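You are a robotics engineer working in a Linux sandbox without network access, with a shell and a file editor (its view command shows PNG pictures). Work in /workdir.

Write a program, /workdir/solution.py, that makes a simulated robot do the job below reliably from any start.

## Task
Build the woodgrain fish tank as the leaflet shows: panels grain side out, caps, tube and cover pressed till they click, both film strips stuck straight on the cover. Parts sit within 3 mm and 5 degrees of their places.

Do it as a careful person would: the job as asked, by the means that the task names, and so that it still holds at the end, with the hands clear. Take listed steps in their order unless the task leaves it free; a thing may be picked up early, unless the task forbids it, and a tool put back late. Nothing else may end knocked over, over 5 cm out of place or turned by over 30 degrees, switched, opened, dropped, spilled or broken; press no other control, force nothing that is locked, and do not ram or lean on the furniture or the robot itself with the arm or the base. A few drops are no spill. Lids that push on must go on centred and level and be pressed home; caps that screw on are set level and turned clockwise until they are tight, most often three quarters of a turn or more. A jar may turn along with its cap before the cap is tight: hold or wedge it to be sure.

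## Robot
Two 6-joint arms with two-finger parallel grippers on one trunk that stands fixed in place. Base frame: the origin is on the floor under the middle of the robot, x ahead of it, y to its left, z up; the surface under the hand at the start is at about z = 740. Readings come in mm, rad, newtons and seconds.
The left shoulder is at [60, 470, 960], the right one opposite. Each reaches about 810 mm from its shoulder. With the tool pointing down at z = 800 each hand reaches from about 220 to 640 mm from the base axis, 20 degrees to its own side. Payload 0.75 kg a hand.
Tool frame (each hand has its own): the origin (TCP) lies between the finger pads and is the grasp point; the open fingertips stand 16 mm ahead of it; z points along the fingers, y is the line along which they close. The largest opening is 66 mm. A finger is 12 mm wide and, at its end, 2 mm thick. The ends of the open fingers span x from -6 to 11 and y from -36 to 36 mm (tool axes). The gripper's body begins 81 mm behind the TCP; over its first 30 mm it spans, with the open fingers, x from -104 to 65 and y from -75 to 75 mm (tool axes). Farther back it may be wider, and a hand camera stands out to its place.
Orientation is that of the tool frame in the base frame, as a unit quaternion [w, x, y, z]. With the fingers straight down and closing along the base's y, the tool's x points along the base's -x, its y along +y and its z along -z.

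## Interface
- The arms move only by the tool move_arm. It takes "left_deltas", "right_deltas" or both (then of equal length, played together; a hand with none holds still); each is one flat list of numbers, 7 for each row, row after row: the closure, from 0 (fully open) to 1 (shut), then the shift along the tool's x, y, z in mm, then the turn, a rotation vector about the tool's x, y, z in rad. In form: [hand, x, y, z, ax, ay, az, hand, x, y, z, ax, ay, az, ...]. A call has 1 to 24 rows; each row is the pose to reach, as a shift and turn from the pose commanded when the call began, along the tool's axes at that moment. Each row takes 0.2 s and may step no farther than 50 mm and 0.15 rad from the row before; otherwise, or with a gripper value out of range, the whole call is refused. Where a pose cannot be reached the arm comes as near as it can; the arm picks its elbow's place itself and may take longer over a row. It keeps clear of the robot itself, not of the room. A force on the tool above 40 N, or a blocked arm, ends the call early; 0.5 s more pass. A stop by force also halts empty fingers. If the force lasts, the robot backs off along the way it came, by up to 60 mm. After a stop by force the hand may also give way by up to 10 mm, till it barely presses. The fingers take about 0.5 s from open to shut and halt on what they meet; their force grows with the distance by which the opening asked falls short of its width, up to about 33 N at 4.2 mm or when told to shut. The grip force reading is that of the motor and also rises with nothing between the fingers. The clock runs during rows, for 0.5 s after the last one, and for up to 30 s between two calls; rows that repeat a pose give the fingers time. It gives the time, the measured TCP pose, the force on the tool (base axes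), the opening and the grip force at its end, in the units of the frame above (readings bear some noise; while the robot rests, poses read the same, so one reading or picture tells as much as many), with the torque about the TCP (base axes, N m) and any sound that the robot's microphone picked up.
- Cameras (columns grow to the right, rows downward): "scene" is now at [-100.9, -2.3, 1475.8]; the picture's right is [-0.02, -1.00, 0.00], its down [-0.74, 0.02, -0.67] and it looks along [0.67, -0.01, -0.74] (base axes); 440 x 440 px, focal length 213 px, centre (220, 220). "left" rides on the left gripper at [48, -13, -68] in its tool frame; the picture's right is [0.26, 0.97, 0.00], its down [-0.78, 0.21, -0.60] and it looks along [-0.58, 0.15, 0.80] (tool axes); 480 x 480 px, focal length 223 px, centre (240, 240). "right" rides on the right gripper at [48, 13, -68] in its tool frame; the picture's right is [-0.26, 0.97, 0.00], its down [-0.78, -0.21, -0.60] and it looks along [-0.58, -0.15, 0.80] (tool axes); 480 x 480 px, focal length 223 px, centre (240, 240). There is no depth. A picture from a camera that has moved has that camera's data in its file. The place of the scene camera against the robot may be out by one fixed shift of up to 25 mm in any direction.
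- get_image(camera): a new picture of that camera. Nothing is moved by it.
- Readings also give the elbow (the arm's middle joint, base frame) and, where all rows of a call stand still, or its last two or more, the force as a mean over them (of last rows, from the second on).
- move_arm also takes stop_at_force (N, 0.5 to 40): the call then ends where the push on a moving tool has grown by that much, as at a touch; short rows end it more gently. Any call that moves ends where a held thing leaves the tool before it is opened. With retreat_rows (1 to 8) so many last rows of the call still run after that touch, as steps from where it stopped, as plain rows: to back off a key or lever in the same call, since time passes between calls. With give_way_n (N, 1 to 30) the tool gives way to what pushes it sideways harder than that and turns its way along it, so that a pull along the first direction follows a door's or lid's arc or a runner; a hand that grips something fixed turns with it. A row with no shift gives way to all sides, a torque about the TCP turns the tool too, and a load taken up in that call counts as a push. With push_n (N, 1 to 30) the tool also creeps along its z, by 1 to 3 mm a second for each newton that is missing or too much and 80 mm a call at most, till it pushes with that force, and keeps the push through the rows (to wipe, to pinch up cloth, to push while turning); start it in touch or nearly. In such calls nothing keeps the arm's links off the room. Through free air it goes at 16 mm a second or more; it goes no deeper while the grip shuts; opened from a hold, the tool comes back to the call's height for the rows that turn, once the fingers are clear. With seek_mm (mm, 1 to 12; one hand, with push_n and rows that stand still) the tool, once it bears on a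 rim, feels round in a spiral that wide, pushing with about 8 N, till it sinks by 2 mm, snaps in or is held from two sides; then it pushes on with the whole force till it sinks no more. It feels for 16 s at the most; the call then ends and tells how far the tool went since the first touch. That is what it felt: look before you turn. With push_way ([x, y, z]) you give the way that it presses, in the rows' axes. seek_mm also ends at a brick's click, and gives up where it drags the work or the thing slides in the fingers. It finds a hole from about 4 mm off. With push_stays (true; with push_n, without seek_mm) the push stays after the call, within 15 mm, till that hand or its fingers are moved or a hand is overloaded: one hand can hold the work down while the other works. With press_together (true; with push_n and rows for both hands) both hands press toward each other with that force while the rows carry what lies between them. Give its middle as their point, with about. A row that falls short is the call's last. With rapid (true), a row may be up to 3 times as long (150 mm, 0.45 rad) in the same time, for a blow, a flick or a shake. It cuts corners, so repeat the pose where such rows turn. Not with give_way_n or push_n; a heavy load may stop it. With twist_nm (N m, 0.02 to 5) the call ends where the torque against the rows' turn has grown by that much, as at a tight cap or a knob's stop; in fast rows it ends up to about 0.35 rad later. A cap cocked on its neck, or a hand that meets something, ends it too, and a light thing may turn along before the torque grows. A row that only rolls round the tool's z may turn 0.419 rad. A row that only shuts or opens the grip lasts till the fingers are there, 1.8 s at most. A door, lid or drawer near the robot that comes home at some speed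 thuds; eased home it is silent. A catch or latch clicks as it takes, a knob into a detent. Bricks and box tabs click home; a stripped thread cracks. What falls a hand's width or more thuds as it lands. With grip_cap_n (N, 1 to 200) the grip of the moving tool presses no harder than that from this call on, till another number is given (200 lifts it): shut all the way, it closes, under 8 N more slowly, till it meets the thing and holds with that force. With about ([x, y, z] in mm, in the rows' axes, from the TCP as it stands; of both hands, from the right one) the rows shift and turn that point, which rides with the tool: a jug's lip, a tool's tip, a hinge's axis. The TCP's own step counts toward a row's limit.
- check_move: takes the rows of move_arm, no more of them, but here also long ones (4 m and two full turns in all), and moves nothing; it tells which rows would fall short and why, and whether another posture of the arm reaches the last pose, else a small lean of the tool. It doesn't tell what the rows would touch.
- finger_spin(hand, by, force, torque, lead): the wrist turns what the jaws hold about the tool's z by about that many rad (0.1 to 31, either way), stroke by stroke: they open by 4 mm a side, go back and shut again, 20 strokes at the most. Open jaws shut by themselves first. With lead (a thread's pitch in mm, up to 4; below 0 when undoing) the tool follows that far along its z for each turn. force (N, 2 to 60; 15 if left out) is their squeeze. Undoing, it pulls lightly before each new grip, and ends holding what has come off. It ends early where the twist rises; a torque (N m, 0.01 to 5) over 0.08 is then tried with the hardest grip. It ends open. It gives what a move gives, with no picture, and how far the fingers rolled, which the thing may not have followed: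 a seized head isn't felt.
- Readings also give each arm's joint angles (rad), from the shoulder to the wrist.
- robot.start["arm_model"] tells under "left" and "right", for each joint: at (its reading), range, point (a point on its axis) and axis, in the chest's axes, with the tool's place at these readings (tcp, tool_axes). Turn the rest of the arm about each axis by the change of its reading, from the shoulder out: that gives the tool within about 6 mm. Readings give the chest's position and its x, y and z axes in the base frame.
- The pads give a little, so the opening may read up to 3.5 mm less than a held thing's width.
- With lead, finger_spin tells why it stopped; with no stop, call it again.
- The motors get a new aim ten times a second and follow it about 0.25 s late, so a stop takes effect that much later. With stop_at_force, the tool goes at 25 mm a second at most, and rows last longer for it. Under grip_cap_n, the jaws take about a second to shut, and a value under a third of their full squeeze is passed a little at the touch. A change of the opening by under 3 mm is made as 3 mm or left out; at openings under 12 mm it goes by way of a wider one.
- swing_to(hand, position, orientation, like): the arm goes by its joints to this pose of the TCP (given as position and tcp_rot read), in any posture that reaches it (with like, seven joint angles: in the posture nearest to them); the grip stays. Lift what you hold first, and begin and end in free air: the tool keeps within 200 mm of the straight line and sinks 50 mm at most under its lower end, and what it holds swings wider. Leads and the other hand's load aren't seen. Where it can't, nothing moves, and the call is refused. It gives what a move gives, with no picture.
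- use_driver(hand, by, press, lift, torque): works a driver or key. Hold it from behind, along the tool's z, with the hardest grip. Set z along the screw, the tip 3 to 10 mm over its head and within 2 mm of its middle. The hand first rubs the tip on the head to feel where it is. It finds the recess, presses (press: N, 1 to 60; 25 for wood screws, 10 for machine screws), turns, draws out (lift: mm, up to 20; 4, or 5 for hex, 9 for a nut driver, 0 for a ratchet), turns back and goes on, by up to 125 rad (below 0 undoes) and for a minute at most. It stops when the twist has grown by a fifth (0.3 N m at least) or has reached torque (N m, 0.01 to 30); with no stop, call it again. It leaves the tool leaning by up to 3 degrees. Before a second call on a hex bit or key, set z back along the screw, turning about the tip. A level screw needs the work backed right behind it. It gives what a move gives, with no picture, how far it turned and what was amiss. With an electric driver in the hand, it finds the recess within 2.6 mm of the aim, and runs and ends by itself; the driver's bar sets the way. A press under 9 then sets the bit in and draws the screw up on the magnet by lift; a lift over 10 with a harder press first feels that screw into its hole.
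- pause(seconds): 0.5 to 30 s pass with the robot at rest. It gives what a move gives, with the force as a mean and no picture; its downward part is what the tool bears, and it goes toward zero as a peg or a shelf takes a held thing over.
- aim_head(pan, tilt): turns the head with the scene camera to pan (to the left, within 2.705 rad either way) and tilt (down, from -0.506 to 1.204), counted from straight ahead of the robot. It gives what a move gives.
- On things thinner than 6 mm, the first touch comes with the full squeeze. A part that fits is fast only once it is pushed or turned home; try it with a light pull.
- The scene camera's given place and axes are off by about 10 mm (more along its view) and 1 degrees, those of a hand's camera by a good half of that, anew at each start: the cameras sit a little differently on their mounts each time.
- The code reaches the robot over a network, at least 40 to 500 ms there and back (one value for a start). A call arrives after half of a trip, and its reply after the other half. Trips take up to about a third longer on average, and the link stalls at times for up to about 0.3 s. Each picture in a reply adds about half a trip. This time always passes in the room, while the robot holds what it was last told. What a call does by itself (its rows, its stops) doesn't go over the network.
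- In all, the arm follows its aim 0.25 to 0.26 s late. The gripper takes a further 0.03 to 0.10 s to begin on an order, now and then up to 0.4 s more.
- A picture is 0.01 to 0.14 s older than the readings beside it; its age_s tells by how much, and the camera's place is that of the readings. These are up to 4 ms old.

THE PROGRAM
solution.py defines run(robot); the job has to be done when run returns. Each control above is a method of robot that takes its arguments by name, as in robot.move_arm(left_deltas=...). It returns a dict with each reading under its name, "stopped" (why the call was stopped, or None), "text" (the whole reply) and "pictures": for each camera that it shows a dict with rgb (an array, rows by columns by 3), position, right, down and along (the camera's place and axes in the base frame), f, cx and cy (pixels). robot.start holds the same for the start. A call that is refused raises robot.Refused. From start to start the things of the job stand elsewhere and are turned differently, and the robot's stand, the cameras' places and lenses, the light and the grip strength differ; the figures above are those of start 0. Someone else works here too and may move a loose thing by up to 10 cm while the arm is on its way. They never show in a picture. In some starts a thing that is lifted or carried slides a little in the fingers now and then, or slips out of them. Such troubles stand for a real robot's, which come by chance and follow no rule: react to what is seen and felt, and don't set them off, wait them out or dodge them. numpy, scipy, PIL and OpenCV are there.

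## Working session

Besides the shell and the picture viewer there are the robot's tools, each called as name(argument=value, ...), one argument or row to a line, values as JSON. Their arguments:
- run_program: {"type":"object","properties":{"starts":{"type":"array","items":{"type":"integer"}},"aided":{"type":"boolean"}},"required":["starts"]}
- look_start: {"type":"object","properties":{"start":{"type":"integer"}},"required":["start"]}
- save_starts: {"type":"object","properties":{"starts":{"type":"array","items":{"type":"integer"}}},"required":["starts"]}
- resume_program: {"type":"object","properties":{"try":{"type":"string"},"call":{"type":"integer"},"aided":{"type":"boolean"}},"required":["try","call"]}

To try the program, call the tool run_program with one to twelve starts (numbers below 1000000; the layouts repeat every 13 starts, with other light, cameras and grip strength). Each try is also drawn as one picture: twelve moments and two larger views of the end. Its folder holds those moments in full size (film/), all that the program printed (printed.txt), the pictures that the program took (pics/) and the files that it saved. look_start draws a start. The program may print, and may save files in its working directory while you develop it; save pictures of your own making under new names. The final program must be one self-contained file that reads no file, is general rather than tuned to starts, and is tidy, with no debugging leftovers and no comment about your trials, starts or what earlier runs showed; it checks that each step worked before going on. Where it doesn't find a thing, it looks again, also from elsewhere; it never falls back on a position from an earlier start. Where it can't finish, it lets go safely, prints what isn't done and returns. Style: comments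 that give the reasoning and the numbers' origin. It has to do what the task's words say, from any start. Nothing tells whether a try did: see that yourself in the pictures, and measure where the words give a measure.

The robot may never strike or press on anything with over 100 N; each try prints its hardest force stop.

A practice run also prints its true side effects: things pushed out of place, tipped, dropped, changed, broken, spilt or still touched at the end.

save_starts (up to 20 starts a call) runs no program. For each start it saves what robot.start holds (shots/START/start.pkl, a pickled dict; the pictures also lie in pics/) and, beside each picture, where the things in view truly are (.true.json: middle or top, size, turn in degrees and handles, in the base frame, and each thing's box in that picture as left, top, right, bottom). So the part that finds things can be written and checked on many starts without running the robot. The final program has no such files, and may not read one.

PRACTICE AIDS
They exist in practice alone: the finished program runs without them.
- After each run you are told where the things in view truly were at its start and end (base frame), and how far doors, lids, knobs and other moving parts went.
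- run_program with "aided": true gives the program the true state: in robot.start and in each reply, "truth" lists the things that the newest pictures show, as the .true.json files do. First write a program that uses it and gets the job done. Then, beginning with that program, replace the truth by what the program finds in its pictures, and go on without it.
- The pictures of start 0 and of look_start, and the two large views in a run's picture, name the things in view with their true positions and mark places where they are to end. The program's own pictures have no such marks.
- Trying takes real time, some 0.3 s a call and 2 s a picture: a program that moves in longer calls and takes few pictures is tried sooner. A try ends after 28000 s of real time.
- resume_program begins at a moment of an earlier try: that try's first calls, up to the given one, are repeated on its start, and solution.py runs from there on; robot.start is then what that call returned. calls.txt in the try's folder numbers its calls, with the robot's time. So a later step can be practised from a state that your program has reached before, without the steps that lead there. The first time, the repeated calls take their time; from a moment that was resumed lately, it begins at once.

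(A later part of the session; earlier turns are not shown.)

```bash
cd /workdir && cat src/70_build.py src/80_job.py src/65_handle.py
```

```text
# ----------------------------------------------------------------------------
# Fitting parts into their seats
# ----------------------------------------------------------------------------

# A part's place: its pose on the host, the way in (poses against that one), the height
# under which it counts as entered, and whether it has to be pressed till it clicks.
Seat = collections.namedtuple("Seat", "host pose way entered clicks")

HOME = 4.5  # a part that is home may still look up to so high above its place
SEATED = [0.8, 0.8, 0.4, 0.3, 0.3, 0.5]  # its play there, in mm and degrees


def straight_way(first, last):
    return [shift(z=first), shift(z=last)]


def tilted_way(length, entry, lead):
    """For a part with 1 mm of play lengthwise, too little to hit: one end goes in ahead and short
    of its stop, is pushed up to that, and so leaves all the play to the other end."""
    tilt = turn(0, -lead / length)
    return [shift(0, -2.5, entry + 6 + lead / 2) @ tilt, shift(0, -2.5, entry + lead / 5) @ tilt,
            shift(0, 2, entry - lead / 6) @ tilt, shift(0, 1.5, entry - lead)]


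def height(part, seat):
    """How far the part's highest end is above its place."""
    return (apply(part.pose, part.skin) - apply(seat.host.pose @ seat.pose, part.skin))[:, 2].max()


def beside(part, seat):
    """Whether the part's foot has gone past its seat on the outside; a panel's would then be 7 mm off."""
    foot = part.skin[part.skin[:, 2] < part.skin[:, 2].min() + 1]
    return np.linalg.norm((apply(part.pose, foot) - apply(seat.host.pose @ seat.pose, foot))[:, :2], axis=1).max() > 4.5


def distance(part, seat):
    return np.linalg.norm(apply(part.pose, part.middle) - apply(seat.host.pose @ seat.pose, part.middle))


def taken(seat, parts):
    return any(part.seated and distance(part, seat) < 14 for part in parts)


class Builder(Handler):
    def stations(self):
        """Places to which the plinth can be slid, with their costs: first where it is, then the best ones.

        The arms reach it best near the robot, but from under 25 mm behind the board's middle, or over 40 mm
        aside, it leaves no room at the film's ends. Turned a little, it offers one of them its far side."""
        bench, plinth = self.bench, self.bench.plinth
        room, rim = Room(standing(bench, plinth)), plinth.skin[plinth.skin[:, 2] > 7]
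        best, weights = bench.board.pose @ shift(32, -12), np.array([1, 0.6, 0, 0, 0, 120]) / 15
        yield np.linalg.norm(untwist(inv(best) @ plinth.pose) * weights) - 1.5, plinth.pose
        grid = np.array(list(itertools.product(range(-16, 65, 8), range(-60, 85, 12), [0], [0], [0], np.arange(-12, 13, 4) * DEG)))
        costs = np.linalg.norm(grid * weights, axis=1)
        for k in costs.argsort():
            way = untwist(inv(plinth.pose) @ best @ twist(grid[k]))
            if all(room.admits(plinth.pose @ twist(way * share), rim, 5 * share) for share in np.linspace(1, 0.2, 9)):
                yield costs[k], best @ twist(grid[k])

    def best_station(self, efforts):
        """The one, if any, where these efforts are least, even if a slide ends 5 mm and 2 degrees off."""
        bench, plinth = self.bench, self.bench.plinth

        def total_at(station, most):
            saved, total = bench.save(), 0
            plinth.local = inv(plinth.parent.pose) @ station
            try:
                for total in itertools.accumulate(efforts(), np.hypot):
                    if total >= most:
                        break
            except Trouble:
                total = most
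            bench.restore(saved)
            return min(total, most)

        best, least = None, np.inf
        for index, (cost, station) in enumerate(self.stations()):
            if cost + 1.5 >= least:  # the efforts hardly ever come to less
                break
            if total_at(station, least - cost) < least - cost:
                misses = np.array([[x, y, 0, 0, 0, 0.4 * DEG * x * y] for x in (-1, 1) for y in (-1, 1)]) * (5 if index else 2)
                cost += np.mean([total_at(station @ twist(miss), 10) for miss in misses])
                best, least = (station, cost) if cost < least else (best, least)
        return best

    def shift_plinth(self, goal):
        """It trails behind the corner by which it is dragged, so each pull takes the one that is farthest out."""
        require(goal is not None, "no hand can take it there")
        plinth = self.bench.plinth
        handles = [plinth] + [part for part in self.bench.panels + self.bench.caps if part.seated]
        for near_enough in (4, 10, 12, 12):
            way = untwist(inv(plinth.pose) @ goal)
            if np.linalg.norm(way * [1, 1, 0, 0, 0, 120]) < near_enough:
                return
            hands = [(arm, grasp._replace(pose=pose, penalty=grasp.penalty - np.linalg.norm((goal - plinth.pose) @ pose[:, 3]) / 8))
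                     for arm in self.rig.arms if not arm.held for part in handles for grasp in part.grasps
                     for pose in [inv(plinth.pose) @ part.pose @ grasp.pose]]
            room = Room(standing(self.bench))
            here = Holds(plinth, hands, [plinth.pose], room)
            options = (leg for share in (1, 0.5) for leg in legs(here, Holds(plinth, hands, [plinth.pose @ twist(way * share)], room)))
            leg = next(options, None)
            require(leg, "no hand can take hold of the plinth")
            self.slide(plinth, leg)

    def goals(self, part, seat):
        pose = seat.host.pose @ seat.pose
        return [pose @ spin for spin in turned(np.eye(4), 0, 360, 15)] if part.small else [pose]

    def effort(self, part, seat):
        """The cost of the best hold that takes the part to its seat; dearer if it has to be gripped anew on the way."""
        hands, room = [(arm, grasp) for arm in self.rig.arms for grasp in part.grasps], Room(standing(self.bench, part))
        there = Holds(part, hands, self.goals(part, seat), room)
        here = there if part.hand or part.parent is seat.host else Holds(part, hands, [part.pose], room)

        def cost(starts, goals):
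            return next((leg.cost / 2 for leg in legs(starts, goals)), np.inf)

        return min(cost(here, there), 3 + max(cost(here, here), cost(there, there)))

    def efforts_ahead(self):
        """Plays the steps that are left through on the model."""
        loose = [part for part in self.bench.parts if not part.seated]
        for _, parts, seat in steps(self.bench):
            if not taken(seat, parts):
                part = next(part for part in parts if part in loose)
                if len(parts) > 1 or not part.found:  # then it isn't known where the part will come from
                    part.put(seat.host, seat.pose, SEATED)
                yield self.effort(part, seat)
                part.put(seat.host, seat.pose, SEATED)
                loose.remove(part)

    def best_route(self, parts, seat):
        parts = [part for part in parts if part.hand or np.isfinite(self.effort(part, seat))]
        for regrip in (False, True):
            routes = {part: plan_route(part, self.goals(part, seat), self.rig.arms, regrip) for part in parts}
            if any(routes.values()):
                return min((option for option in routes.items() if option[1]), key=lambda option: sum(leg.cost for leg in option[1]))
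        return None, None

    def advance(self, parts, seat):
        """Takes the next step that brings one of the parts toward the seat. Tells whether it is in."""
        if taken(seat, parts):
            return True
        self.take_stock(seat.host, *parts)
        loose = [part for part in parts if part.found and not part.seated]
        require(loose and seat.host.found, "a part isn't in sight")
        # A part that is in a hand or on the seat goes before its likes.
        loose = [part for part in loose if part.hand] or [part for part in loose if distance(part, seat) < 14] or loose
        if seat.clicks and distance(loose[0], seat) < 6 and not loose[0].hand and not loose[0].balked:
            return self.press_home(loose[0], seat)
        part, route = self.best_route(loose, seat)
        if not route:
            self.shift_plinth(self.best_station(lambda: [min(self.effort(part, seat) for part in loose)]))
            part, route = self.best_route(loose, seat)
        for arm in self.rig.arms:
            if arm.held and (not route or arm.held.balked >= (1 if arm.held.stands else 2)):
                return self.give_up_grip(arm)
        require(route, "no hand can take it there")
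        leg = route[0]
        if not part.hand:
            self.pick(part, leg.arm, leg.grasp)
        elif len(route) == 1:
            self.insert(leg.arm, seat._replace(pose=inv(seat.host.pose) @ leg.goal))
        elif part.stands:
            self.set_down(leg.arm, leg.goal)
        else:
            self.hand_over(*route)
        return False

    def persist(self, step, *args):
        """Repeats a step till it says that it is done, mending troubles on the way."""
        troubles = []
        for _ in range(30):
            try:
                if step(*args):
                    return
            except (Trouble, self.robot.Refused, np.linalg.LinAlgError) as trouble:
                troubles.append(str(trouble))
                self.recover()
                require(troubles.count(troubles[-1]) < 6, troubles[-1])
        raise Trouble("it gets no farther")

    def push(self, arm, force, pose=None, offsets=((0, 0),) * 3):
        """Bears down at the present height, where the hand is or at offsets from a pose."""
        pose = arm.tool.pose if pose is None else pose
        drop = (apply(arm.tool.pose, TIP) - apply(pose, TIP))[2]
        self.rig.command({arm: [arm.pushing(shift(x, y, drop) @ pose, -force * EZ) for x, y in offsets]})

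    def ease(self, arm):
        """Takes the push off, but for a trace that keeps the arm from springing back up."""
        self.push(arm, 0.15)

    def press(self, arm, most):
        """Pushes ever harder till something clicks or the fingers slip."""
        clicks, start = self.rig.clicks, arm.tool.pose
        for force in range(8, most + 1, 4):
            self.push(arm, force, start)
            if self.rig.clicks > clicks or np.linalg.norm(apply(arm.tool.pose, TIP) - apply(start, TIP)) > 3.5:
                break

    def press_home(self, part, seat):
        """Presses on top of a part that sits in its seat. By the task it clicks at 25 N
        at the latest; the joints' friction may take 10 N more."""
        hands = [(arm, grasp) for arm in self.rig.arms for grasp in part.presses]
        holds, clicks = Holds(part, hands, [part.pose], Room(standing(self.bench, part))), self.rig.clicks
        for leg in itertools.islice(legs(holds, holds), 1):
            shifts = self.approach(part, leg.arm, leg.grasp._replace(pose=shift(z=2) @ leg.grasp.pose))
            self.rig.follow({leg.arm: leg.arm.line(shift(z=-1) @ part.pose @ leg.grasp.pose)}, 15, free=False)
            self.push(leg.arm, 3)
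            if self.rig.clicks == clicks:
                self.press(leg.arm, 36)
            self.ease(leg.arm)
            self.bench.plinth.unsettle(1.5)
            if self.rig.clicks > clicks:
                part.seated = True
                part.put(seat.host, seat.pose, SEATED)
            self.withdraw(leg.arm, shifts)
            self.look(leg.arm.camera)
        part.balked += not part.seated
        require(part.seated, f"the {part.name} won't click")
        return True

    def rub(self, arm, seat, at_least):
        """Circles ever wider round the aim under a light push, till a part that stands on its seat's rim drops
        in. The soft arm takes up most of these circles; the part goes round by a millimetre or two."""
        angles = np.linspace(0, 2.5 * np.pi, 13)
        aim, clicks = seat.host.pose @ seat.pose @ inv(arm.held.local), self.rig.clicks
        for count in range(1, 6):
            self.push(arm, 4, aim, 1.2 * count * np.c_[np.cos(angles), np.sin(angles)])
            self.push(arm, 6)
            if self.rig.clicks > clicks or (count >= at_least and height(arm.held, seat) < seat.entered):
                break

    def insert(self, arm, seat):
        part, rig, clicks = arm.held, self.rig, self.rig.clicks
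        shallow = seat.entered < HOME  # too much so to see whether the part has entered

        def tool(offset):
            return seat.host.pose @ seat.pose @ offset @ inv(part.local)

        def clicked():
            return seat.clicks and rig.clicks > clicks

        def lower_than(limit):
            part.unsettle(1)
            self.bench.plinth.unsettle(1.5)
            self.look(camera)
            return clicked() or (height(part, seat) < limit and not beside(part, seat))

        self.make_way_for(arm)
        self.travel(arm, arm.solve(tool(shift(z=part.rise))))
        self.look(arm.camera)
        camera = self.watch(arm, part, seat.host, seat.host.pose @ seat.pose)
        self.look(camera)
        # Where it catches, it is tried again about a millimetre off the aim.
        for attempt, mm in enumerate((0, 0.3, 0.8)):
            self.reach(arm, tool(seat.way[0]), 40, tries=1)
            self.look(arm.camera)
            self.look(camera)
            require(seat.host.found, "the work has been moved")
            require(arm.feels(arm.grasp), f"the {part.name} has slipped out")
            if not Room(standing(self.bench), 0).admits_arm(arm, arm.solve(tool(shift(z=2))), arm.width):
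                part.balked += 1
                raise Trouble(f"the {part.name} has turned in the fingers")
            aside = shift(*self.bench.random.normal(0, mm, 2))
            rig.follow({arm: arm.line(*(tool(aside @ pose) for pose in seat.way[1:]))}, 15, free=False)
            if not lower_than(seat.entered) or (shallow and not clicked()):
                if seat.entered > 10:
                    continue  # rubbed, a panel, the tank or the tube would only swing round between the pads
                self.rub(arm, seat, shallow * (3 + attempt))
                if not lower_than(max(seat.entered, HOME)):
                    continue
            if seat.way[-1][2, 3] > 5:
                rig.follow({arm: arm.line(tool(shift(z=1)))}, 30, free=False)
            self.push(arm, 3)
            if seat.clicks and not clicked():
                self.press(arm, 16 if part.small else 28)  # as much as the grip bears
            if clicked() or (lower_than(HOME) and not (shallow and seat.clicks and attempt < 2)):
                break
        else:
            part.unsettle(3)
            part.balked += 1
            raise Trouble(f"the {part.name} won't go home")
        self.ease(arm)
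        part.seated = clicked() or not seat.clicks
        self.let_go(arm, seat.host, seat.pose, SEATED)
        part.seated |= clicked()
        if not part.seated:
            part.doubt([0, 0, 1.5, 2, 2, 0])
        self.bench.plinth.unsettle(1.5)
        self.look(camera)


def steps(bench):
    """The leaflet's steps 2 to 8: what is to be done, the parts that can serve, and the seat."""
    plinth, (x, y) = bench.plinth, POSTS[0]
    for name, parts, yaw, out in (("back", bench.panels[2:], 180, x), ("front", bench.panels[2:], 0, x),
                                  ("right", bench.panels[:2], 90, y), ("left", bench.panels[:2], -90, y)):
        way = tilted_way(np.ptp(parts[0].skin[:, 1]), 40, 12)
        yield f"the {name} panel", parts, Seat(plinth, turn(2, yaw * DEG) @ shift(-out, 0, FLOOR), way, 37, False)
    for name, post in zip(("back left", "back right", "front left", "front right"), POSTS):
        yield f"the {name} cap", bench.caps, Seat(plinth, shift(*post, POST_TOP), straight_way(16, 2.5), 5, True)
    way = tilted_way(200, 40, 12)
    yield "the tank", [bench.tank], Seat(plinth, shift(z=FLOOR), [shift(z=14) @ way[0], *way], 37, False)
    yield "the hood", [bench.hood], Seat(bench.tank, shift(z=115), straight_way(12, -0.5), 2.7, False)
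    yield "the tube", [bench.tube], Seat(bench.hood, shift(LAMP, 0, 20), tilted_way(136, 19, 9), 16, True)
    yield "the cover", [bench.cover], Seat(bench.hood, shift(PADS, 0, 9), straight_way(28, 0), 3, True)


# ----------------------------------------------------------------------------
# The job
# ----------------------------------------------------------------------------

class Worker(Finisher):
    def prepare(self):
        """Puts the plinth where the hands can do all that is left. If there is no such place, each step finds its own."""
        self.take_stock(*self.bench.parts)
        require(self.bench.plinth.found, "the plinth isn't in sight")
        station = self.best_station(self.efforts_ahead)
        if station is not None:
            self.shift_plinth(station)
        return True

    def retire(self, arm):
        """Sets down what the hand still holds, and takes it out of the way."""
        if arm.held:
            self.put_aside(arm)
        self.stand_aside(arm)
        return True


def run(robot):
    worker = Worker(robot)
    todo = [("finding the kit", worker.get_bearings), ("the plinth", worker.prepare)]
    for name, parts, seat in steps(worker.bench):
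        if worker.bench.tank in parts:  # once that is in, only the round caps are left to drag the plinth by
            todo.append(("making room for the film", worker.prepare))
        todo.append((name, worker.advance, parts, seat))
    todo += [(f"{doing} the film strip on the {name}", step, place) for name, place in FILM_PLACES.items()
             for doing, step in (("laying", worker.lay_film), ("pressing", worker.press_film))]
    try:
        while todo:
            worker.persist(*todo[0][1:])
            del todo[0]
        print("The fish tank is built.")
    except Trouble as trouble:
        print(f"Gave up: {trouble}. Not done: {', '.join(name for name, *_ in todo)}.")
    for arm in worker.rig.arms:
        try:
            worker.persist(worker.retire, arm)
        except Trouble as trouble:
            print(f"The {arm.side} hand isn't put away: {trouble}.")
# ----------------------------------------------------------------------------
# Taking, passing and setting down
# ----------------------------------------------------------------------------

class Handler(Scout):
    def reach(self, arm, pose, speed=70.0, within=1.5, tries=3):
        """A straight move through free air, repeated while the readings show it to be off."""
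        for _ in range(tries):
            require(self.rig.follow({arm: arm.line(pose)}, speed), "stopped on the way")
            if np.linalg.norm(untwist(inv(pose) @ arm.tool.pose) * [1, 1, 1, 80, 80, 80]) < within:
                break

    def clasp(self, arm, part, grasp):
        """Shuts the fingers. They centre the part and turn its faces to theirs."""
        self.rig.grip({arm: 0.0})
        if not arm.feels(grasp):
            self.rig.grip({arm: grasp.opening})
            return False
        off = untwist(shift(*-TIP) @ inv(arm.tool.pose) @ part.pose @ grasp.pose @ shift(*TIP))
        local = shift(*TIP) @ twist(off * [1, 0, 1, 0, 1, 0]) @ shift(*-TIP) @ inv(grasp.pose)
        part.put(arm.tool, local, [1.5, 0.5, 1.5, 1, 2, 1], inv(local) @ shift(*TIP))
        arm.held, arm.grasp, part.balked = part, grasp, 0
        return True

    def approach(self, part, arm, grasp):
        """Brings the open hand over the part, looks closely, and goes down round it."""
        def way():
            require(part.found, f"the {part.name} has been moved")
            if part.hand:
                return [-part.rise * (part.pose @ grasp.pose)[:3, 2]]
            shifts = way_out(arm, part, part.pose, grasp, Room(standing(self.bench, part), 0.3))
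            require(shifts, f"no room round the {part.name}")
            return shifts

        if not part.hand:
            self.make_way_for(arm)
        part.tire_of(grasp)
        for _ in range(2):
            hover = shift(*way()[-1]) @ part.pose @ grasp.pose
            self.travel_to_look(arm, arm.solve(hover), grasp.opening)
            share, _ = self.look(arm.camera).supports[part]
            if part.small and grasp.width and share < 0.8 and not part.inspected:
                self.inspect(part, arm)
                raise Trouble(f"the {part.name} needed a closer look")
            shifts = way()
            if np.linalg.norm(hover[:3, 3] - shifts[-1] - (part.pose @ grasp.pose)[:3, 3]) < 6:
                break
        self.rig.grip({arm: grasp.opening})
        for step in shifts[-2::-1]:
            self.reach(arm, shift(*step) @ part.pose @ grasp.pose)
        self.reach(arm, part.pose @ grasp.pose)
        return shifts

    def withdraw(self, arm, shifts):
        start = arm.tool.pose
        for step in shifts:
            # Fingers that come off a dome which had spread them stop as if they had dropped it.
            if not self.rig.follow({arm: arm.line(shift(*step) @ start)}, 70):
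                require(not arm.held, "stopped on the way")
                self.reach(arm, shift(*step) @ start, tries=1)

    def pick(self, part, arm, grasp):
        shifts = self.approach(part, arm, grasp)
        if part is self.bench.cover:  # its front is only 8 mm high, so the fingertips go right down on the board
            self.rig.follow({arm: arm.line(shift(z=-3) @ part.pose @ grasp.pose)}, 15, free=False)
        gripped, part.inspected = self.clasp(arm, part, grasp), False
        self.withdraw(arm, shifts)
        require(gripped, f"missed the {part.name}")
        self.look(arm.camera)

    def let_go(self, arm, parent, local, sigmas):
        """Opens the hand, which leaves the part at about that pose on the parent, and takes it away upward."""
        part, arm.held = arm.held, None
        self.rig.grip({arm: arm.grasp.opening})
        part.put(parent, local, sigmas, inv(local) @ shift(*local[:3, 3]))
        self.withdraw(arm, [45 * EZ])

    def set_down(self, arm, goal, fall=0):
        part, board = arm.held, self.bench.board
        self.make_way_for(arm)
        self.travel(arm, arm.solve(shift(z=part.rise) @ goal @ inv(part.local)))
        self.look(arm.camera)
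        self.reach(arm, shift(z=6) @ goal @ inv(part.local))
        self.rig.follow({arm: arm.line(shift(z=-1.5) @ goal @ inv(part.local))}, 20, free=False)
        self.let_go(arm, board, inv(board.pose) @ shift(z=-fall) @ goal, [3, 3, 0.5, 0.3, 0.3, 3])
        self.look(arm.camera)

    def put_aside(self, arm):
        """Sets a part down wherever there is room. If it has slid up the fingers, so that
        their tips stick out under it, it is let go that much higher."""
        spots = [pose for spot in free_spots(arm.held, Room(standing(self.bench))) for pose in spot]
        for fall in (0, 4, 8, 16) if spots else ():
            route = plan_route(arm.held, shift(z=fall) @ spots, [arm], False)
            if route:
                return self.set_down(arm, route[0].goal, fall)
        raise Trouble(f"no place to set down the {arm.held.name}")

    def hand_over(self, first, second):
        giver, taker, part = first.arm, second.arm, first.arm.held
        self.make_way_for(giver)
        self.travel(giver, giver.solve(first.goal @ inv(part.local)))
        self.approach(part, taker, second.grasp)
        if self.clasp(taker, part, second.grasp):
            giver.held = None
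            self.rig.grip({giver: giver.grasp.opening})
            part.unsettle(2)
        empty = giver if taker.held else taker
        self.withdraw(empty, [-part.rise * empty.tool.pose[:3, 2]])
        require(taker.held, f"the other hand missed the {part.name}")
        self.stand_aside(giver)

    def give_up_grip(self, arm):
        """Frees a hand so that it can take its part anew. One that doesn't stand goes to the other hand."""
        route = not arm.held.stands and plan_route(arm.held, sum(meeting_spots(), []), self.rig.arms, True)
        return self.hand_over(*route) if route else self.put_aside(arm)

    def slide(self, part, leg):
        """Drags a thing that is too heavy to lift by a corner."""
        arm, board = leg.arm, self.bench.board
        shifts = self.approach(part, arm, leg.grasp)
        if not self.clasp(arm, part, leg.grasp):
            self.withdraw(arm, shifts)
            raise Trouble(f"missed the {part.name}")
        start, level = arm.tool.pose, board.pose @ flattened(inv(board.pose) @ part.pose)
        goal = shift(z=1) @ leg.goal @ inv(level) @ start
        # The drag bends the soft arm by about 4 mm.
        self.rig.follow({arm: arm.line(shift(*4 * unit((goal - start)[:2, 3])) @ goal)}, 40, free=False)
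        self.let_go(arm, board, flattened(inv(board.pose) @ arm.tool.pose @ inv(start) @ level), [8, 8, 0.3, 0.1, 0.1, 5])
        self.travel_to_look(arm, self.lookout(arm, 1))
        self.look(arm.camera)

    def recover(self):
        """After a trouble: notes what has slipped out, and lifts the hands into free air."""
        for arm in self.rig.arms:
            if arm.held and not arm.feels(arm.grasp):
                part, arm.held = arm.held, None
                part.hand_to(self.bench.board)
                part.mark(False)
                self.rig.grip({arm: arm.grasp.opening})
            room, lifted = Room(standing(self.bench)), shift(z=55) @ arm.tool.pose
            free = room.admits_arm(arm, arm.tool.angles, arm.width, 25) and (not arm.held or room.admits(arm.held.pose, arm.held.skin, 10))
            if not free and np.isfinite(arm.strain(arm.solve(lifted))):
                self.rig.follow({arm: arm.line(lifted)}, 50, free=False)
        for arm in self.rig.arms:
            if not arm.held:
                with contextlib.suppress(Trouble):
                    self.stand_aside(arm)

    def watch(self, arm, part, host, goal):
        """Brings the other hand's camera to where it best sees the part go to its goal."""
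        other, focus = self.rig.other(arm), apply(part.pose, part.middle) - 15 * EZ
        limbs = Room(arm.pieces(arm.tool.angles, OPEN) + arm.pieces(arm.solve(goal @ inv(part.local)), OPEN))
        # To keep clear of itself, the robot bends a hand's way aside when the other is within about 45 mm.
        for gap in (50, 25):
            clear = (q for q in viewpoints(other, self.room(other), focus, 300) if limbs.admits_arm(other, q, OPEN, gap))
            options = list(itertools.islice(clear, 30))
            if len(options) > 8:
                break
        require(options, "no place to look from")
        self.travel_to_look(other, best_viewpoint(other, options, part, host, self.lenses[other]))
        return other.camera
```

```bash
cd /workdir && cat src/55_plan.py src/60_skills.py
```

```text
# ----------------------------------------------------------------------------
# Planning: clear ways, good viewpoints, and which hand takes a part how.
# ----------------------------------------------------------------------------

class Room:
    """All that stands in a hand's way, as (piece, pose) pairs. A plan once made is checked
    with less `care`, so that a millimetre's correction doesn't overthrow it."""

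    def __init__(self, placed, care=1.0):
        self.care = care
        corners = [apply(T, piece.points) for piece, T in placed]
        self.low, self.high = np.array([c.min(0) for c in corners]), np.array([c.max(0) for c in corners])
        self.planes = [np.c_[piece.normals, piece.offsets] @ inv(T) for piece, T in placed]

    def admits(self, pose, points, margins):
        points = apply(pose, points)
        margins = np.broadcast_to(margins, len(points))
        low, high = points - margins[:, None], points + margins[:, None]
        for k in np.flatnonzero(((self.low < high.max(0)) & (self.high > low.min(0))).all(1)):
            near = ((self.low[k] < high) & (self.high[k] > low)).all(1)
            if ((points[near] @ self.planes[k][:, :3].T + self.planes[k][:, 3]).max(1) < margins[near]).any():
                return False
        return True

    def admits_arm(self, arm, angles, opening, extra=0.0):
        points, margins = arm.cloud(angles, opening)
        return np.isfinite(arm.strain(angles)) and self.admits(arm.pose_at(angles), points, self.care * margins + extra)

    def crowds(self, arm, angles, opening):
        """Whether the hand has less than 2.5 times the room that it needs."""
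        points, margins = arm.cloud(angles, opening)
        return not self.admits(arm.pose_at(angles), points, margins + 1.5 * np.minimum(margins, 6))


def standing(bench, without=None):
    """The pieces of all that no hand carries."""
    return [(piece, pose) for body in bench.solids() if not body.hand and not body.rides_on(without)
            for pose in [body.pose] for piece in body.pieces]


def carried(bench, arm):
    return [(piece, body.pose) for body in bench.solids() if body.hand is arm.tool for piece in body.pieces]


def clear_path(arm, goal, room, spare):
    """The shortest of a few paths up, over and down, by the joints, that keeps clear; else a detour.

    The margin grows to `spare` with the distance from the ends, as the arm cuts corners on its way."""
    def lifts(q):
        tucked = np.where([0, 1, 1, 0, 0, 0], PARK, q)
        straight = [arm.eased(arm.solve(shift(-z / 5, 0, z) @ arm.pose_at(q))) for z in (25, 80, 140) if arm.held]
        return [q, *straight, q - [0, 0.1, 0, 0, 0, 0], q - [0, 0.25, 0, 0, 0, 0], (q + tucked) / 2, tucked]

    def length(corners):
        """A load is also kept low, as it would tumble if it slipped out high up."""
        top = max(arm.pose_at(q)[2, 3] for q in corners) if arm.held else 0
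        return np.linalg.norm(np.diff(corners, axis=0) * [1, 1, 0.6, 0.3, 0.3, 0.2], axis=1).sum() + top / 150

    def passes(q, margin):
        points, margins = arm.cloud(q, arm.width)
        pose = arm.pose_at(q)
        return room.admits(pose, points, margins + margin) and (
            not arm.held or room.admits(pose @ arm.held.local, arm.held.skin, margin))

    def detours(q):
        options = q + arm.tool.world.random.normal(size=(40, 6)) * 0.25 - [0.1, 0.1, 0, 0, 0, 0]
        return itertools.islice((q for q in options if np.isfinite(arm.strain(q)) and passes(q, spare)), 12)

    def candidates():
        yield from sorted(([start, a, b, goal] for a in lifts(start) for b in lifts(goal)), key=length)
        yield from ([start, a, lifts(a)[-1], lifts(goal)[-1], goal] for a in detours(start))
        yield from ([start, lifts(start)[-1], lifts(b)[-1], b, goal] for b in detours(goal))

    start = arm.tool.angles
    for corners in candidates():
        fine = np.vstack([np.linspace(a, b, 8) for a, b in zip(corners, corners[1:])])
        places = np.r_[0, np.cumsum(strides(arm.side, fine))]
        ticks = np.linspace(0, places[-1], int(places[-1] / 15) + 2)[1:]
        path = resample(fine, places, ticks)
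        margins = np.minimum(0.2 * np.minimum(ticks, places[-1] - ticks), spare)
        if all(passes(path[i], margins[i]) for i in np.argsort(-margins)[:-1]):
            return list(path)
    return None


def uncertainty(part, other, cov):
    """How unsure the part's place on another thing is, in mm, in the worst direction at its ends."""
    ends = apply(part.pose, [part.skin.min(0), part.skin.max(0)])
    gain = part.gain() - other.gain()
    G = np.vstack([gain[:3] + np.cross(gain[3:].T, end).T for end in ends])
    return np.sqrt(np.linalg.eigvalsh(G @ cov @ G.T)[-1] / 2)


def viewpoints(arm, room, focus, farthest):
    """Joint angles, drawn at random, at which the arm's camera has a point in view."""
    count = 4000
    draw = functools.partial(arm.tool.world.random.uniform, size=count)
    poses = np.tile(np.eye(4), (count, 1, 1))
    poses[:, :3, :3] = Rotation.from_euler("ZYX", np.c_[draw(-3.2, 3.2), draw(2.2, 3.6), draw(-0.7, 0.7)]).as_matrix()
    # The fingers leave the upper half of the picture free.
    spots = unit(np.c_[draw(-0.3, 0.3), draw(-0.6, 0), np.ones(count)]) * draw(130, farthest)[:, None]
    poses[:, :3, 3] = focus - np.einsum("nij,nj->ni", poses[:, :3, :3], apply(arm.camera.local, spots))
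    options = arm.solve(poses)
    return (q for q in options[arm.strain(options) < 1] if room.admits_arm(arm, q, OPEN, 25))


def best_viewpoint(arm, options, part, other, lens):
    """The joint angles at which the arm's camera tells most about where the part is on the other thing."""
    bench = part.world

    def doubt_left(angles):
        saved, joints, width = bench.save(), arm.tool.joints, arm.width
        arm.stand(arm.reading_for(angles), OPEN)
        # The picture has to show both, not lean on what is thought to be known of either.
        for body in (part, bench.plinth):
            body.doubt([3, 3, 2, 0.5, 0.5, 1])
        marks = bench.marks(lens, [body for body in bench.bodies() if body is part or body.rides_on(bench.plinth)])
        H = marks.slopes()[marks.sure] / 1.2
        left = uncertainty(part, other, np.linalg.solve(np.eye(len(bench.cov)) + bench.cov @ (H.T @ H), bench.cov))
        arm.stand(joints, width)
        bench.restore(saved)
        return left

    return min(options, key=doubt_left)


def way_out(arm, part, pose, grasp, room):
    """Shifts that take the hand, with or without the part, from a grasp into free air:
    straight up or, for a small part under something, out from under it first."""
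    tool = pose @ grasp.pose
    if not (part.stands or room.admits_arm(arm, arm.solve(tool), grasp.width)):
        return None  # open fingers may straddle a peg that they meet once they are shut on a panel
    back = -30 * unit(tool[:3, 2] * [1, 1, 0]) + 2 * EZ
    for shifts in [[part.rise * EZ]] + [[back, back + part.rise * EZ]] * int(part.small):
        steps = [shift(*s) for a, b in zip([2 * EZ * bool(part.hand)] + shifts, shifts) for s in np.linspace(a, b, 4)]
        if (all(room.admits_arm(arm, arm.solve(step @ tool), grasp.opening + 2 * room.care) for step in steps)
                and not (part.small and not all(room.admits(step @ pose, part.middle[None], 7) for step in steps[1:]))):
            return shifts
    return None


class Holds:
    """The ways to hold a part at some poses, with their costs. Reach is worked out for all
    at once; whether there is room for the hand, only for those that come into question."""

    def __init__(self, part, hands, poses, room):
        self.part, self.hands, self.poses, self.room, self.extras = part, hands, poses, room, {}
        self.strains = np.tile([grasp.penalty / 2 for _, grasp in hands], (len(poses), 1))
        for arm in {arm for arm, _ in hands}:
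            own = [k for k, hand in enumerate(hands) if hand[0] is arm]
            tools = np.array(poses)[:, None] @ np.array([hands[k][1].pose for k in own])
            self.strains[:, own] += np.maximum(*(arm.strain(arm.solve(shift(z=z) @ tools)) for z in (0, part.rise)))
        self.costs = self.strains.copy()

    def confirm(self, i, k):
        """Looks into the room round a hold. Tells whether its cost stands."""
        (arm, grasp), pose, part = self.hands[k], self.poses[i], self.part
        key = arm, (pose @ grasp.pose).round(2).tobytes()
        if key not in self.extras:
            opening = grasp.opening if part.stands else grasp.width
            crowded = not part.small and self.room.crowds(arm, arm.solve(pose @ grasp.pose), opening)
            self.extras[key] = 1.5 * crowded if way_out(arm, part, pose, grasp, self.room) else np.inf
        cost, self.costs[i, k] = self.costs[i, k], self.strains[i, k] + self.extras[key]
        return cost == self.costs[i, k]


# One hand's carrying of a part to a pose.
Leg = collections.namedtuple("Leg", "cost arm grasp start goal")


def legs(starts, goals):
    """The possible legs between two sets of holds, the cheapest first."""
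    unused = np.zeros(len(starts.hands))
    while True:
        costs = starts.costs.min(0) + goals.costs.min(0) + unused
        k = costs.argmin()
        i, j = starts.costs[:, k].argmin(), goals.costs[:, k].argmin()
        if np.isinf(costs[k]):
            return
        if starts.confirm(i, k) and goals.confirm(j, k):
            unused[k] = np.inf
            yield Leg(costs[k], *starts.hands[k], starts.poses[i], goals.poses[j])


def free_spots(part, room):
    """Places on the board, with room round them, where a part can be set down to be gripped anew."""
    for x, y in itertools.product(range(-120, 121, 40), range(-360, 361, 40)):
        spot = part.world.board.pose @ shift(x, y, -part.skin[:, 2].min())
        if not part.small:
            poses = [spot @ pose for pose in turned(np.eye(4), 0, 360, 30)]
            yield from ([pose] for pose in poses if room.admits(pose @ shift(z=9), part.skin, 8))
        elif abs(y) < 210 and room.admits(spot, [[0, 0, 23]], 22):
            if part.hand or part.pose[2, 2] < 0.5:
                yield from ([spot @ rest] for rest in part.rests[1:])
            yield [spot @ pose for pose in turned(np.eye(4), 0, 360, 15)]


def meeting_spots():
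    """Poses in the air between the arms at which one hand may pass a part to the other."""
    for y, yaw, roll in itertools.product((-80, 80), range(0, 360, 30), (0, -45, 45)):
        yield [shift(380, y, 950) @ turn(2, yaw * DEG) @ turn(1, roll * DEG)]


def hands_pass(first, second, rise):
    """Whether the taking hand can come in beside the giving one, and that one then draw back."""
    def angles(leg, back):
        return leg.arm.solve(first.goal @ leg.grasp.pose @ shift(z=-back))

    return np.isfinite(first.arm.strain(angles(first, rise))) and all(
        Room(first.arm.pieces(angles(first, a), first.grasp.opening)).admits_arm(second.arm, angles(second, b), 40, 20)
        for a, b in ((0, 0), (0, rise), (rise, 0)))


def plan_route(part, goals, arms, regrip):
    """The best single leg from where the part is to one of the goals; with `regrip`, the best two."""
    room = Room(standing(part.world, part), 0.3 if part.hand else 1)
    any_hand = [(arm, grasp) for arm in arms for grasp in part.grasps]
    first_hand = [(arm, arm.grasp._replace(pose=inv(part.local))) for arm in arms if arm.held is part] or any_hand
    here = Holds(part, first_hand, [part.pose], room)
    if part.hand:
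        here.costs[:], here.confirm = 0, lambda i, k: True
    if not regrip:
        return list(itertools.islice(legs(here, Holds(part, first_hand, goals, room)), 1))

    there, routes, tries = Holds(part, any_hand, goals, room), [], 1 if part.stands else 6
    for spot in free_spots(part, room) if part.stands else meeting_spots():
        seconds = list(itertools.islice(legs(Holds(part, any_hand, spot[:1], room), there), tries))
        firsts = itertools.islice(legs(here, Holds(part, first_hand, spot, room)), tries) if seconds else []
        routes += [[a, b] for a in firsts for b in seconds
                   if part.stands or (a.arm is not b.arm and hands_pass(a, b, part.rise))]
    return min(routes, key=lambda route: route[0].cost + route[1].cost, default=None)


# ----------------------------------------------------------------------------
# Looking and getting about
# ----------------------------------------------------------------------------

# Postures of the left hand from which its camera overlooks its half of the table, high above
# all things: x, y, z, then heading, tilt and roll in degrees. The right hand mirrors them.
# They differ in every joint, so the same pictures calibrate the arm.
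LOOKOUTS = ((480, 250, 990, -100, -10, 10), (420, 120, 980, -60, 10, 20), (300, 120, 970, -20, 0, -30),
            (300, 330, 1000, -10, 0, 0), (540, 190, 1000, -10, 10, -10), (500, 380, 1000, 0, 0, -25))


class Scout:
    """Keeps the bench's model true to what the cameras show."""

    def __init__(self, robot):
        self.robot, self.bench = robot, Bench()
        self.rig = Rig(robot, self.bench)
        scene = robot.start["pictures"]["scene"]
        pose = shift(*scene["position"])
        pose[:3, :3] = Rotation.from_matrix(np.transpose([scene["right"], scene["down"], scene["along"]])).as_matrix()
        self.head = Node(self.bench, "scene", None, pose)
        self.head.doubt([15, 15, 20, 1, 1, 1])
        self.lenses = {arm: View(robot.start["pictures"][arm.side], arm.camera) for arm in self.rig.arms}

    def picture(self, camera):
        return View(self.robot.get_image(camera=camera.name)["pictures"][camera.name], camera)

    def room(self, arm):
        return Room(standing(self.bench) + carried(self.bench, self.rig.other(arm)))

    def travel(self, arm, angles):
        require(np.isfinite(arm.strain(angles)), "out of reach")
        if np.abs(angles - arm.tool.angles).max() < 0.03:
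            return
        path = clear_path(arm, angles, self.room(arm), 22) or clear_path(arm, angles, self.room(arm), 10)
        require(path, "no clear way")
        require(self.rig.follow({arm: path}, 150 if arm.held else 210), "stopped on the way")
        if arm.held:
            arm.held.unsettle(1)

    def travel_to_look(self, arm, angles, opening=OPEN):
        """Where there is room, the hand then opens wide, as its fingers would hide half of the picture."""
        if self.room(arm).admits_arm(arm, angles, OPEN, 3):
            opening = OPEN
        self.rig.grip({arm: min(arm.opening, opening)})
        self.travel(arm, angles)
        self.rig.grip({arm: opening})

    def stand_aside(self, arm):
        """Takes an arm out of the other's way."""
        self.travel(arm, np.r_[0.1, PARK[1:3], arm.tool.angles[3:] if arm.held else PARK[3:]])
        if arm.adrift:
            self.rig.swing(arm, arm.aim)

    def make_way_for(self, arm):
        other = self.rig.other(arm)
        try:
            self.stand_aside(other)
        except Trouble:
            self.stand_aside(arm)
            self.stand_aside(other)

    def look(self, camera):
        """Updates the filter from a new picture. A part that isn't where it was expected is
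        sought nearby, and failing that counts as lost."""
        bench, view = self.bench, self.picture(camera)
        bodies = [finger for arm in self.rig.arms for finger in arm.fingers] + bench.bodies()
        saved = bench.save()
        supports = bench.fit(view, bodies)
        seen = {part: tally(supports[body] for body in part.group) for part in bench.parts if part.found and not part.seated}
        strays = [part for part, (share, count) in seen.items() if share < 0.5 and count * (1 - share) > 7 + part.radius / 6]
        if strays:
            bench.restore(saved)
            supports = bench.fit(view, [body for body in bodies if not any(map(body.rides_on, strays))])
        for part in strays:
            share, count = seen[part]
            # Poor light may explain half of the edges missing; whether a hand still has it, the fingers tell.
            part.mark(self.seek_nearby(part, view, count) or share > 0.33 or bool(part.hand))
        view.supports = bench.support(view, bodies) if strays else supports
        return view

    def seek_nearby(self, part, view, expected):
        """Tells whether the view shows the part a little way off, and if so puts it there."""
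        bench, saved = self.bench, self.bench.save()
        fingers = [finger for arm in self.rig.arms if arm.held is part for finger in arm.fingers]
        for mm in (4,) if part.hand else (2, 12):
            part.unsettle(mm)
            if part.hand:
                part.hand.loosen(1)
            elif not part.stands:
                part.doubt([0, 0, 0, 0, 5, 0])  # a panel may have flopped over in its slot
            supports = bench.fit(view, part.group + fingers)
            share, count = tally(supports[body] for body in part.group)
            if share > 0.7 and count > expected / 2:
                part.unsettle(mm / 2)  # one picture may mislead
                return True
            bench.restore(saved)
        return False

    def inspect(self, part, arm):
        """Finds a part anew in close views from three sides; one view can't tell how a cap lies."""
        focus, ways, sights = apply(part.pose, part.middle), [], []

        def way(angles):
            return unit(apply(arm.pose_at(angles), arm.camera.local[:3, 3]) - focus)

        open_view = Room(standing(self.bench, part))
        options = [q for q in itertools.islice(viewpoints(arm, self.room(arm), focus, 170 + part.radius), 30)
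                   if open_view.admits(shift(*focus), np.outer(np.arange(15, 130, 5), way(q)), 4)]
        require(options, "no place to look from")
        for _ in range(3):
            angles = min(options, key=lambda q: max((way(q) @ other for other in ways), default=-way(q)[2]))
            ways.append(way(angles))
            self.travel_to_look(arm, angles)
            part.mark(False)
            sights.append(Sight(self.bench, self.look(arm.camera)))
        find(part, sights)
        part.inspected = True

    def lookout(self, arm, index):
        x, y, z, heading, tilt, roll = LOOKOUTS[index] * np.array([1, SIDE[arm.side]] * 3)
        return inverse(arm.side, shift(x, y, z) @ turn(2, heading * DEG) @ turn(1, np.pi - tilt * DEG) @ turn(2, roll * DEG))

    def get_bearings(self):
        """Finds the board, and each hand camera's place against it, from scratch."""
        bench = self.bench
        for arm in self.rig.arms:
            self.rig.swing(arm, PARK)
        view = self.picture(self.head)
        find_board(bench, view)
        require(bench.fit(view, bench.bodies())[bench.board][0] > 0.5, "the board isn't in sight")
        sights = [Sight(bench, view)]
        for part in (bench.leaflet, bench.plinth):
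            find(part, sights)
        for arm in self.rig.arms:
            for index in range(len(LOOKOUTS)):
                self.travel(arm, self.lookout(arm, index))
                view, saved = self.picture(arm.camera), bench.save()
                bench.fit(view, arm.fingers)
                shares = [share for share, count in bench.fit(view, bench.bodies()).values() if count > 15]
                if len(shares) > 2 and np.mean(shares) > 0.78:
                    break
                bench.restore(saved)
            else:
                raise Trouble(f"the {arm.side} camera's pictures don't match the scene")
            sights.append(Sight(bench, view))
        self.search(sights, 4)
        return True

    def search(self, sights=(), at_least=1):
        """Looks from one lookout after another till all parts are found."""
        bench, arms = self.bench, [arm for arm in self.rig.arms if not arm.held]
        order = range(1 if sights else 0, len(LOOKOUTS))
        if not sights:
            for arm in self.rig.arms:
                self.stand_aside(arm)
            sights = [Sight(bench, self.look(self.head))]
        for batch in (order[:at_least + 1], order[at_least + 1:]):
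            for arm in arms if batch else ():
                for index in batch:
                    self.travel_to_look(arm, self.lookout(arm, index))
                    sights.append(Sight(bench, self.look(arm.camera)))
                self.stand_aside(arm)
            for sight in sights:
                sight.predict(bench)
            for part in bench.parts:
                if not part.found and not part.seated:
                    find(part, sights)
            if all(part.found for part in bench.parts):
                break
        for part in bench.parts:
            part.sought = True

    def take_stock(self, *needed):
        """Searches for what is needed and lost. Anything else that is lost may lie in the way, and is searched for once."""
        if any(not part.found and (part in needed or not part.sought) for part in self.bench.parts):
            self.search()
```

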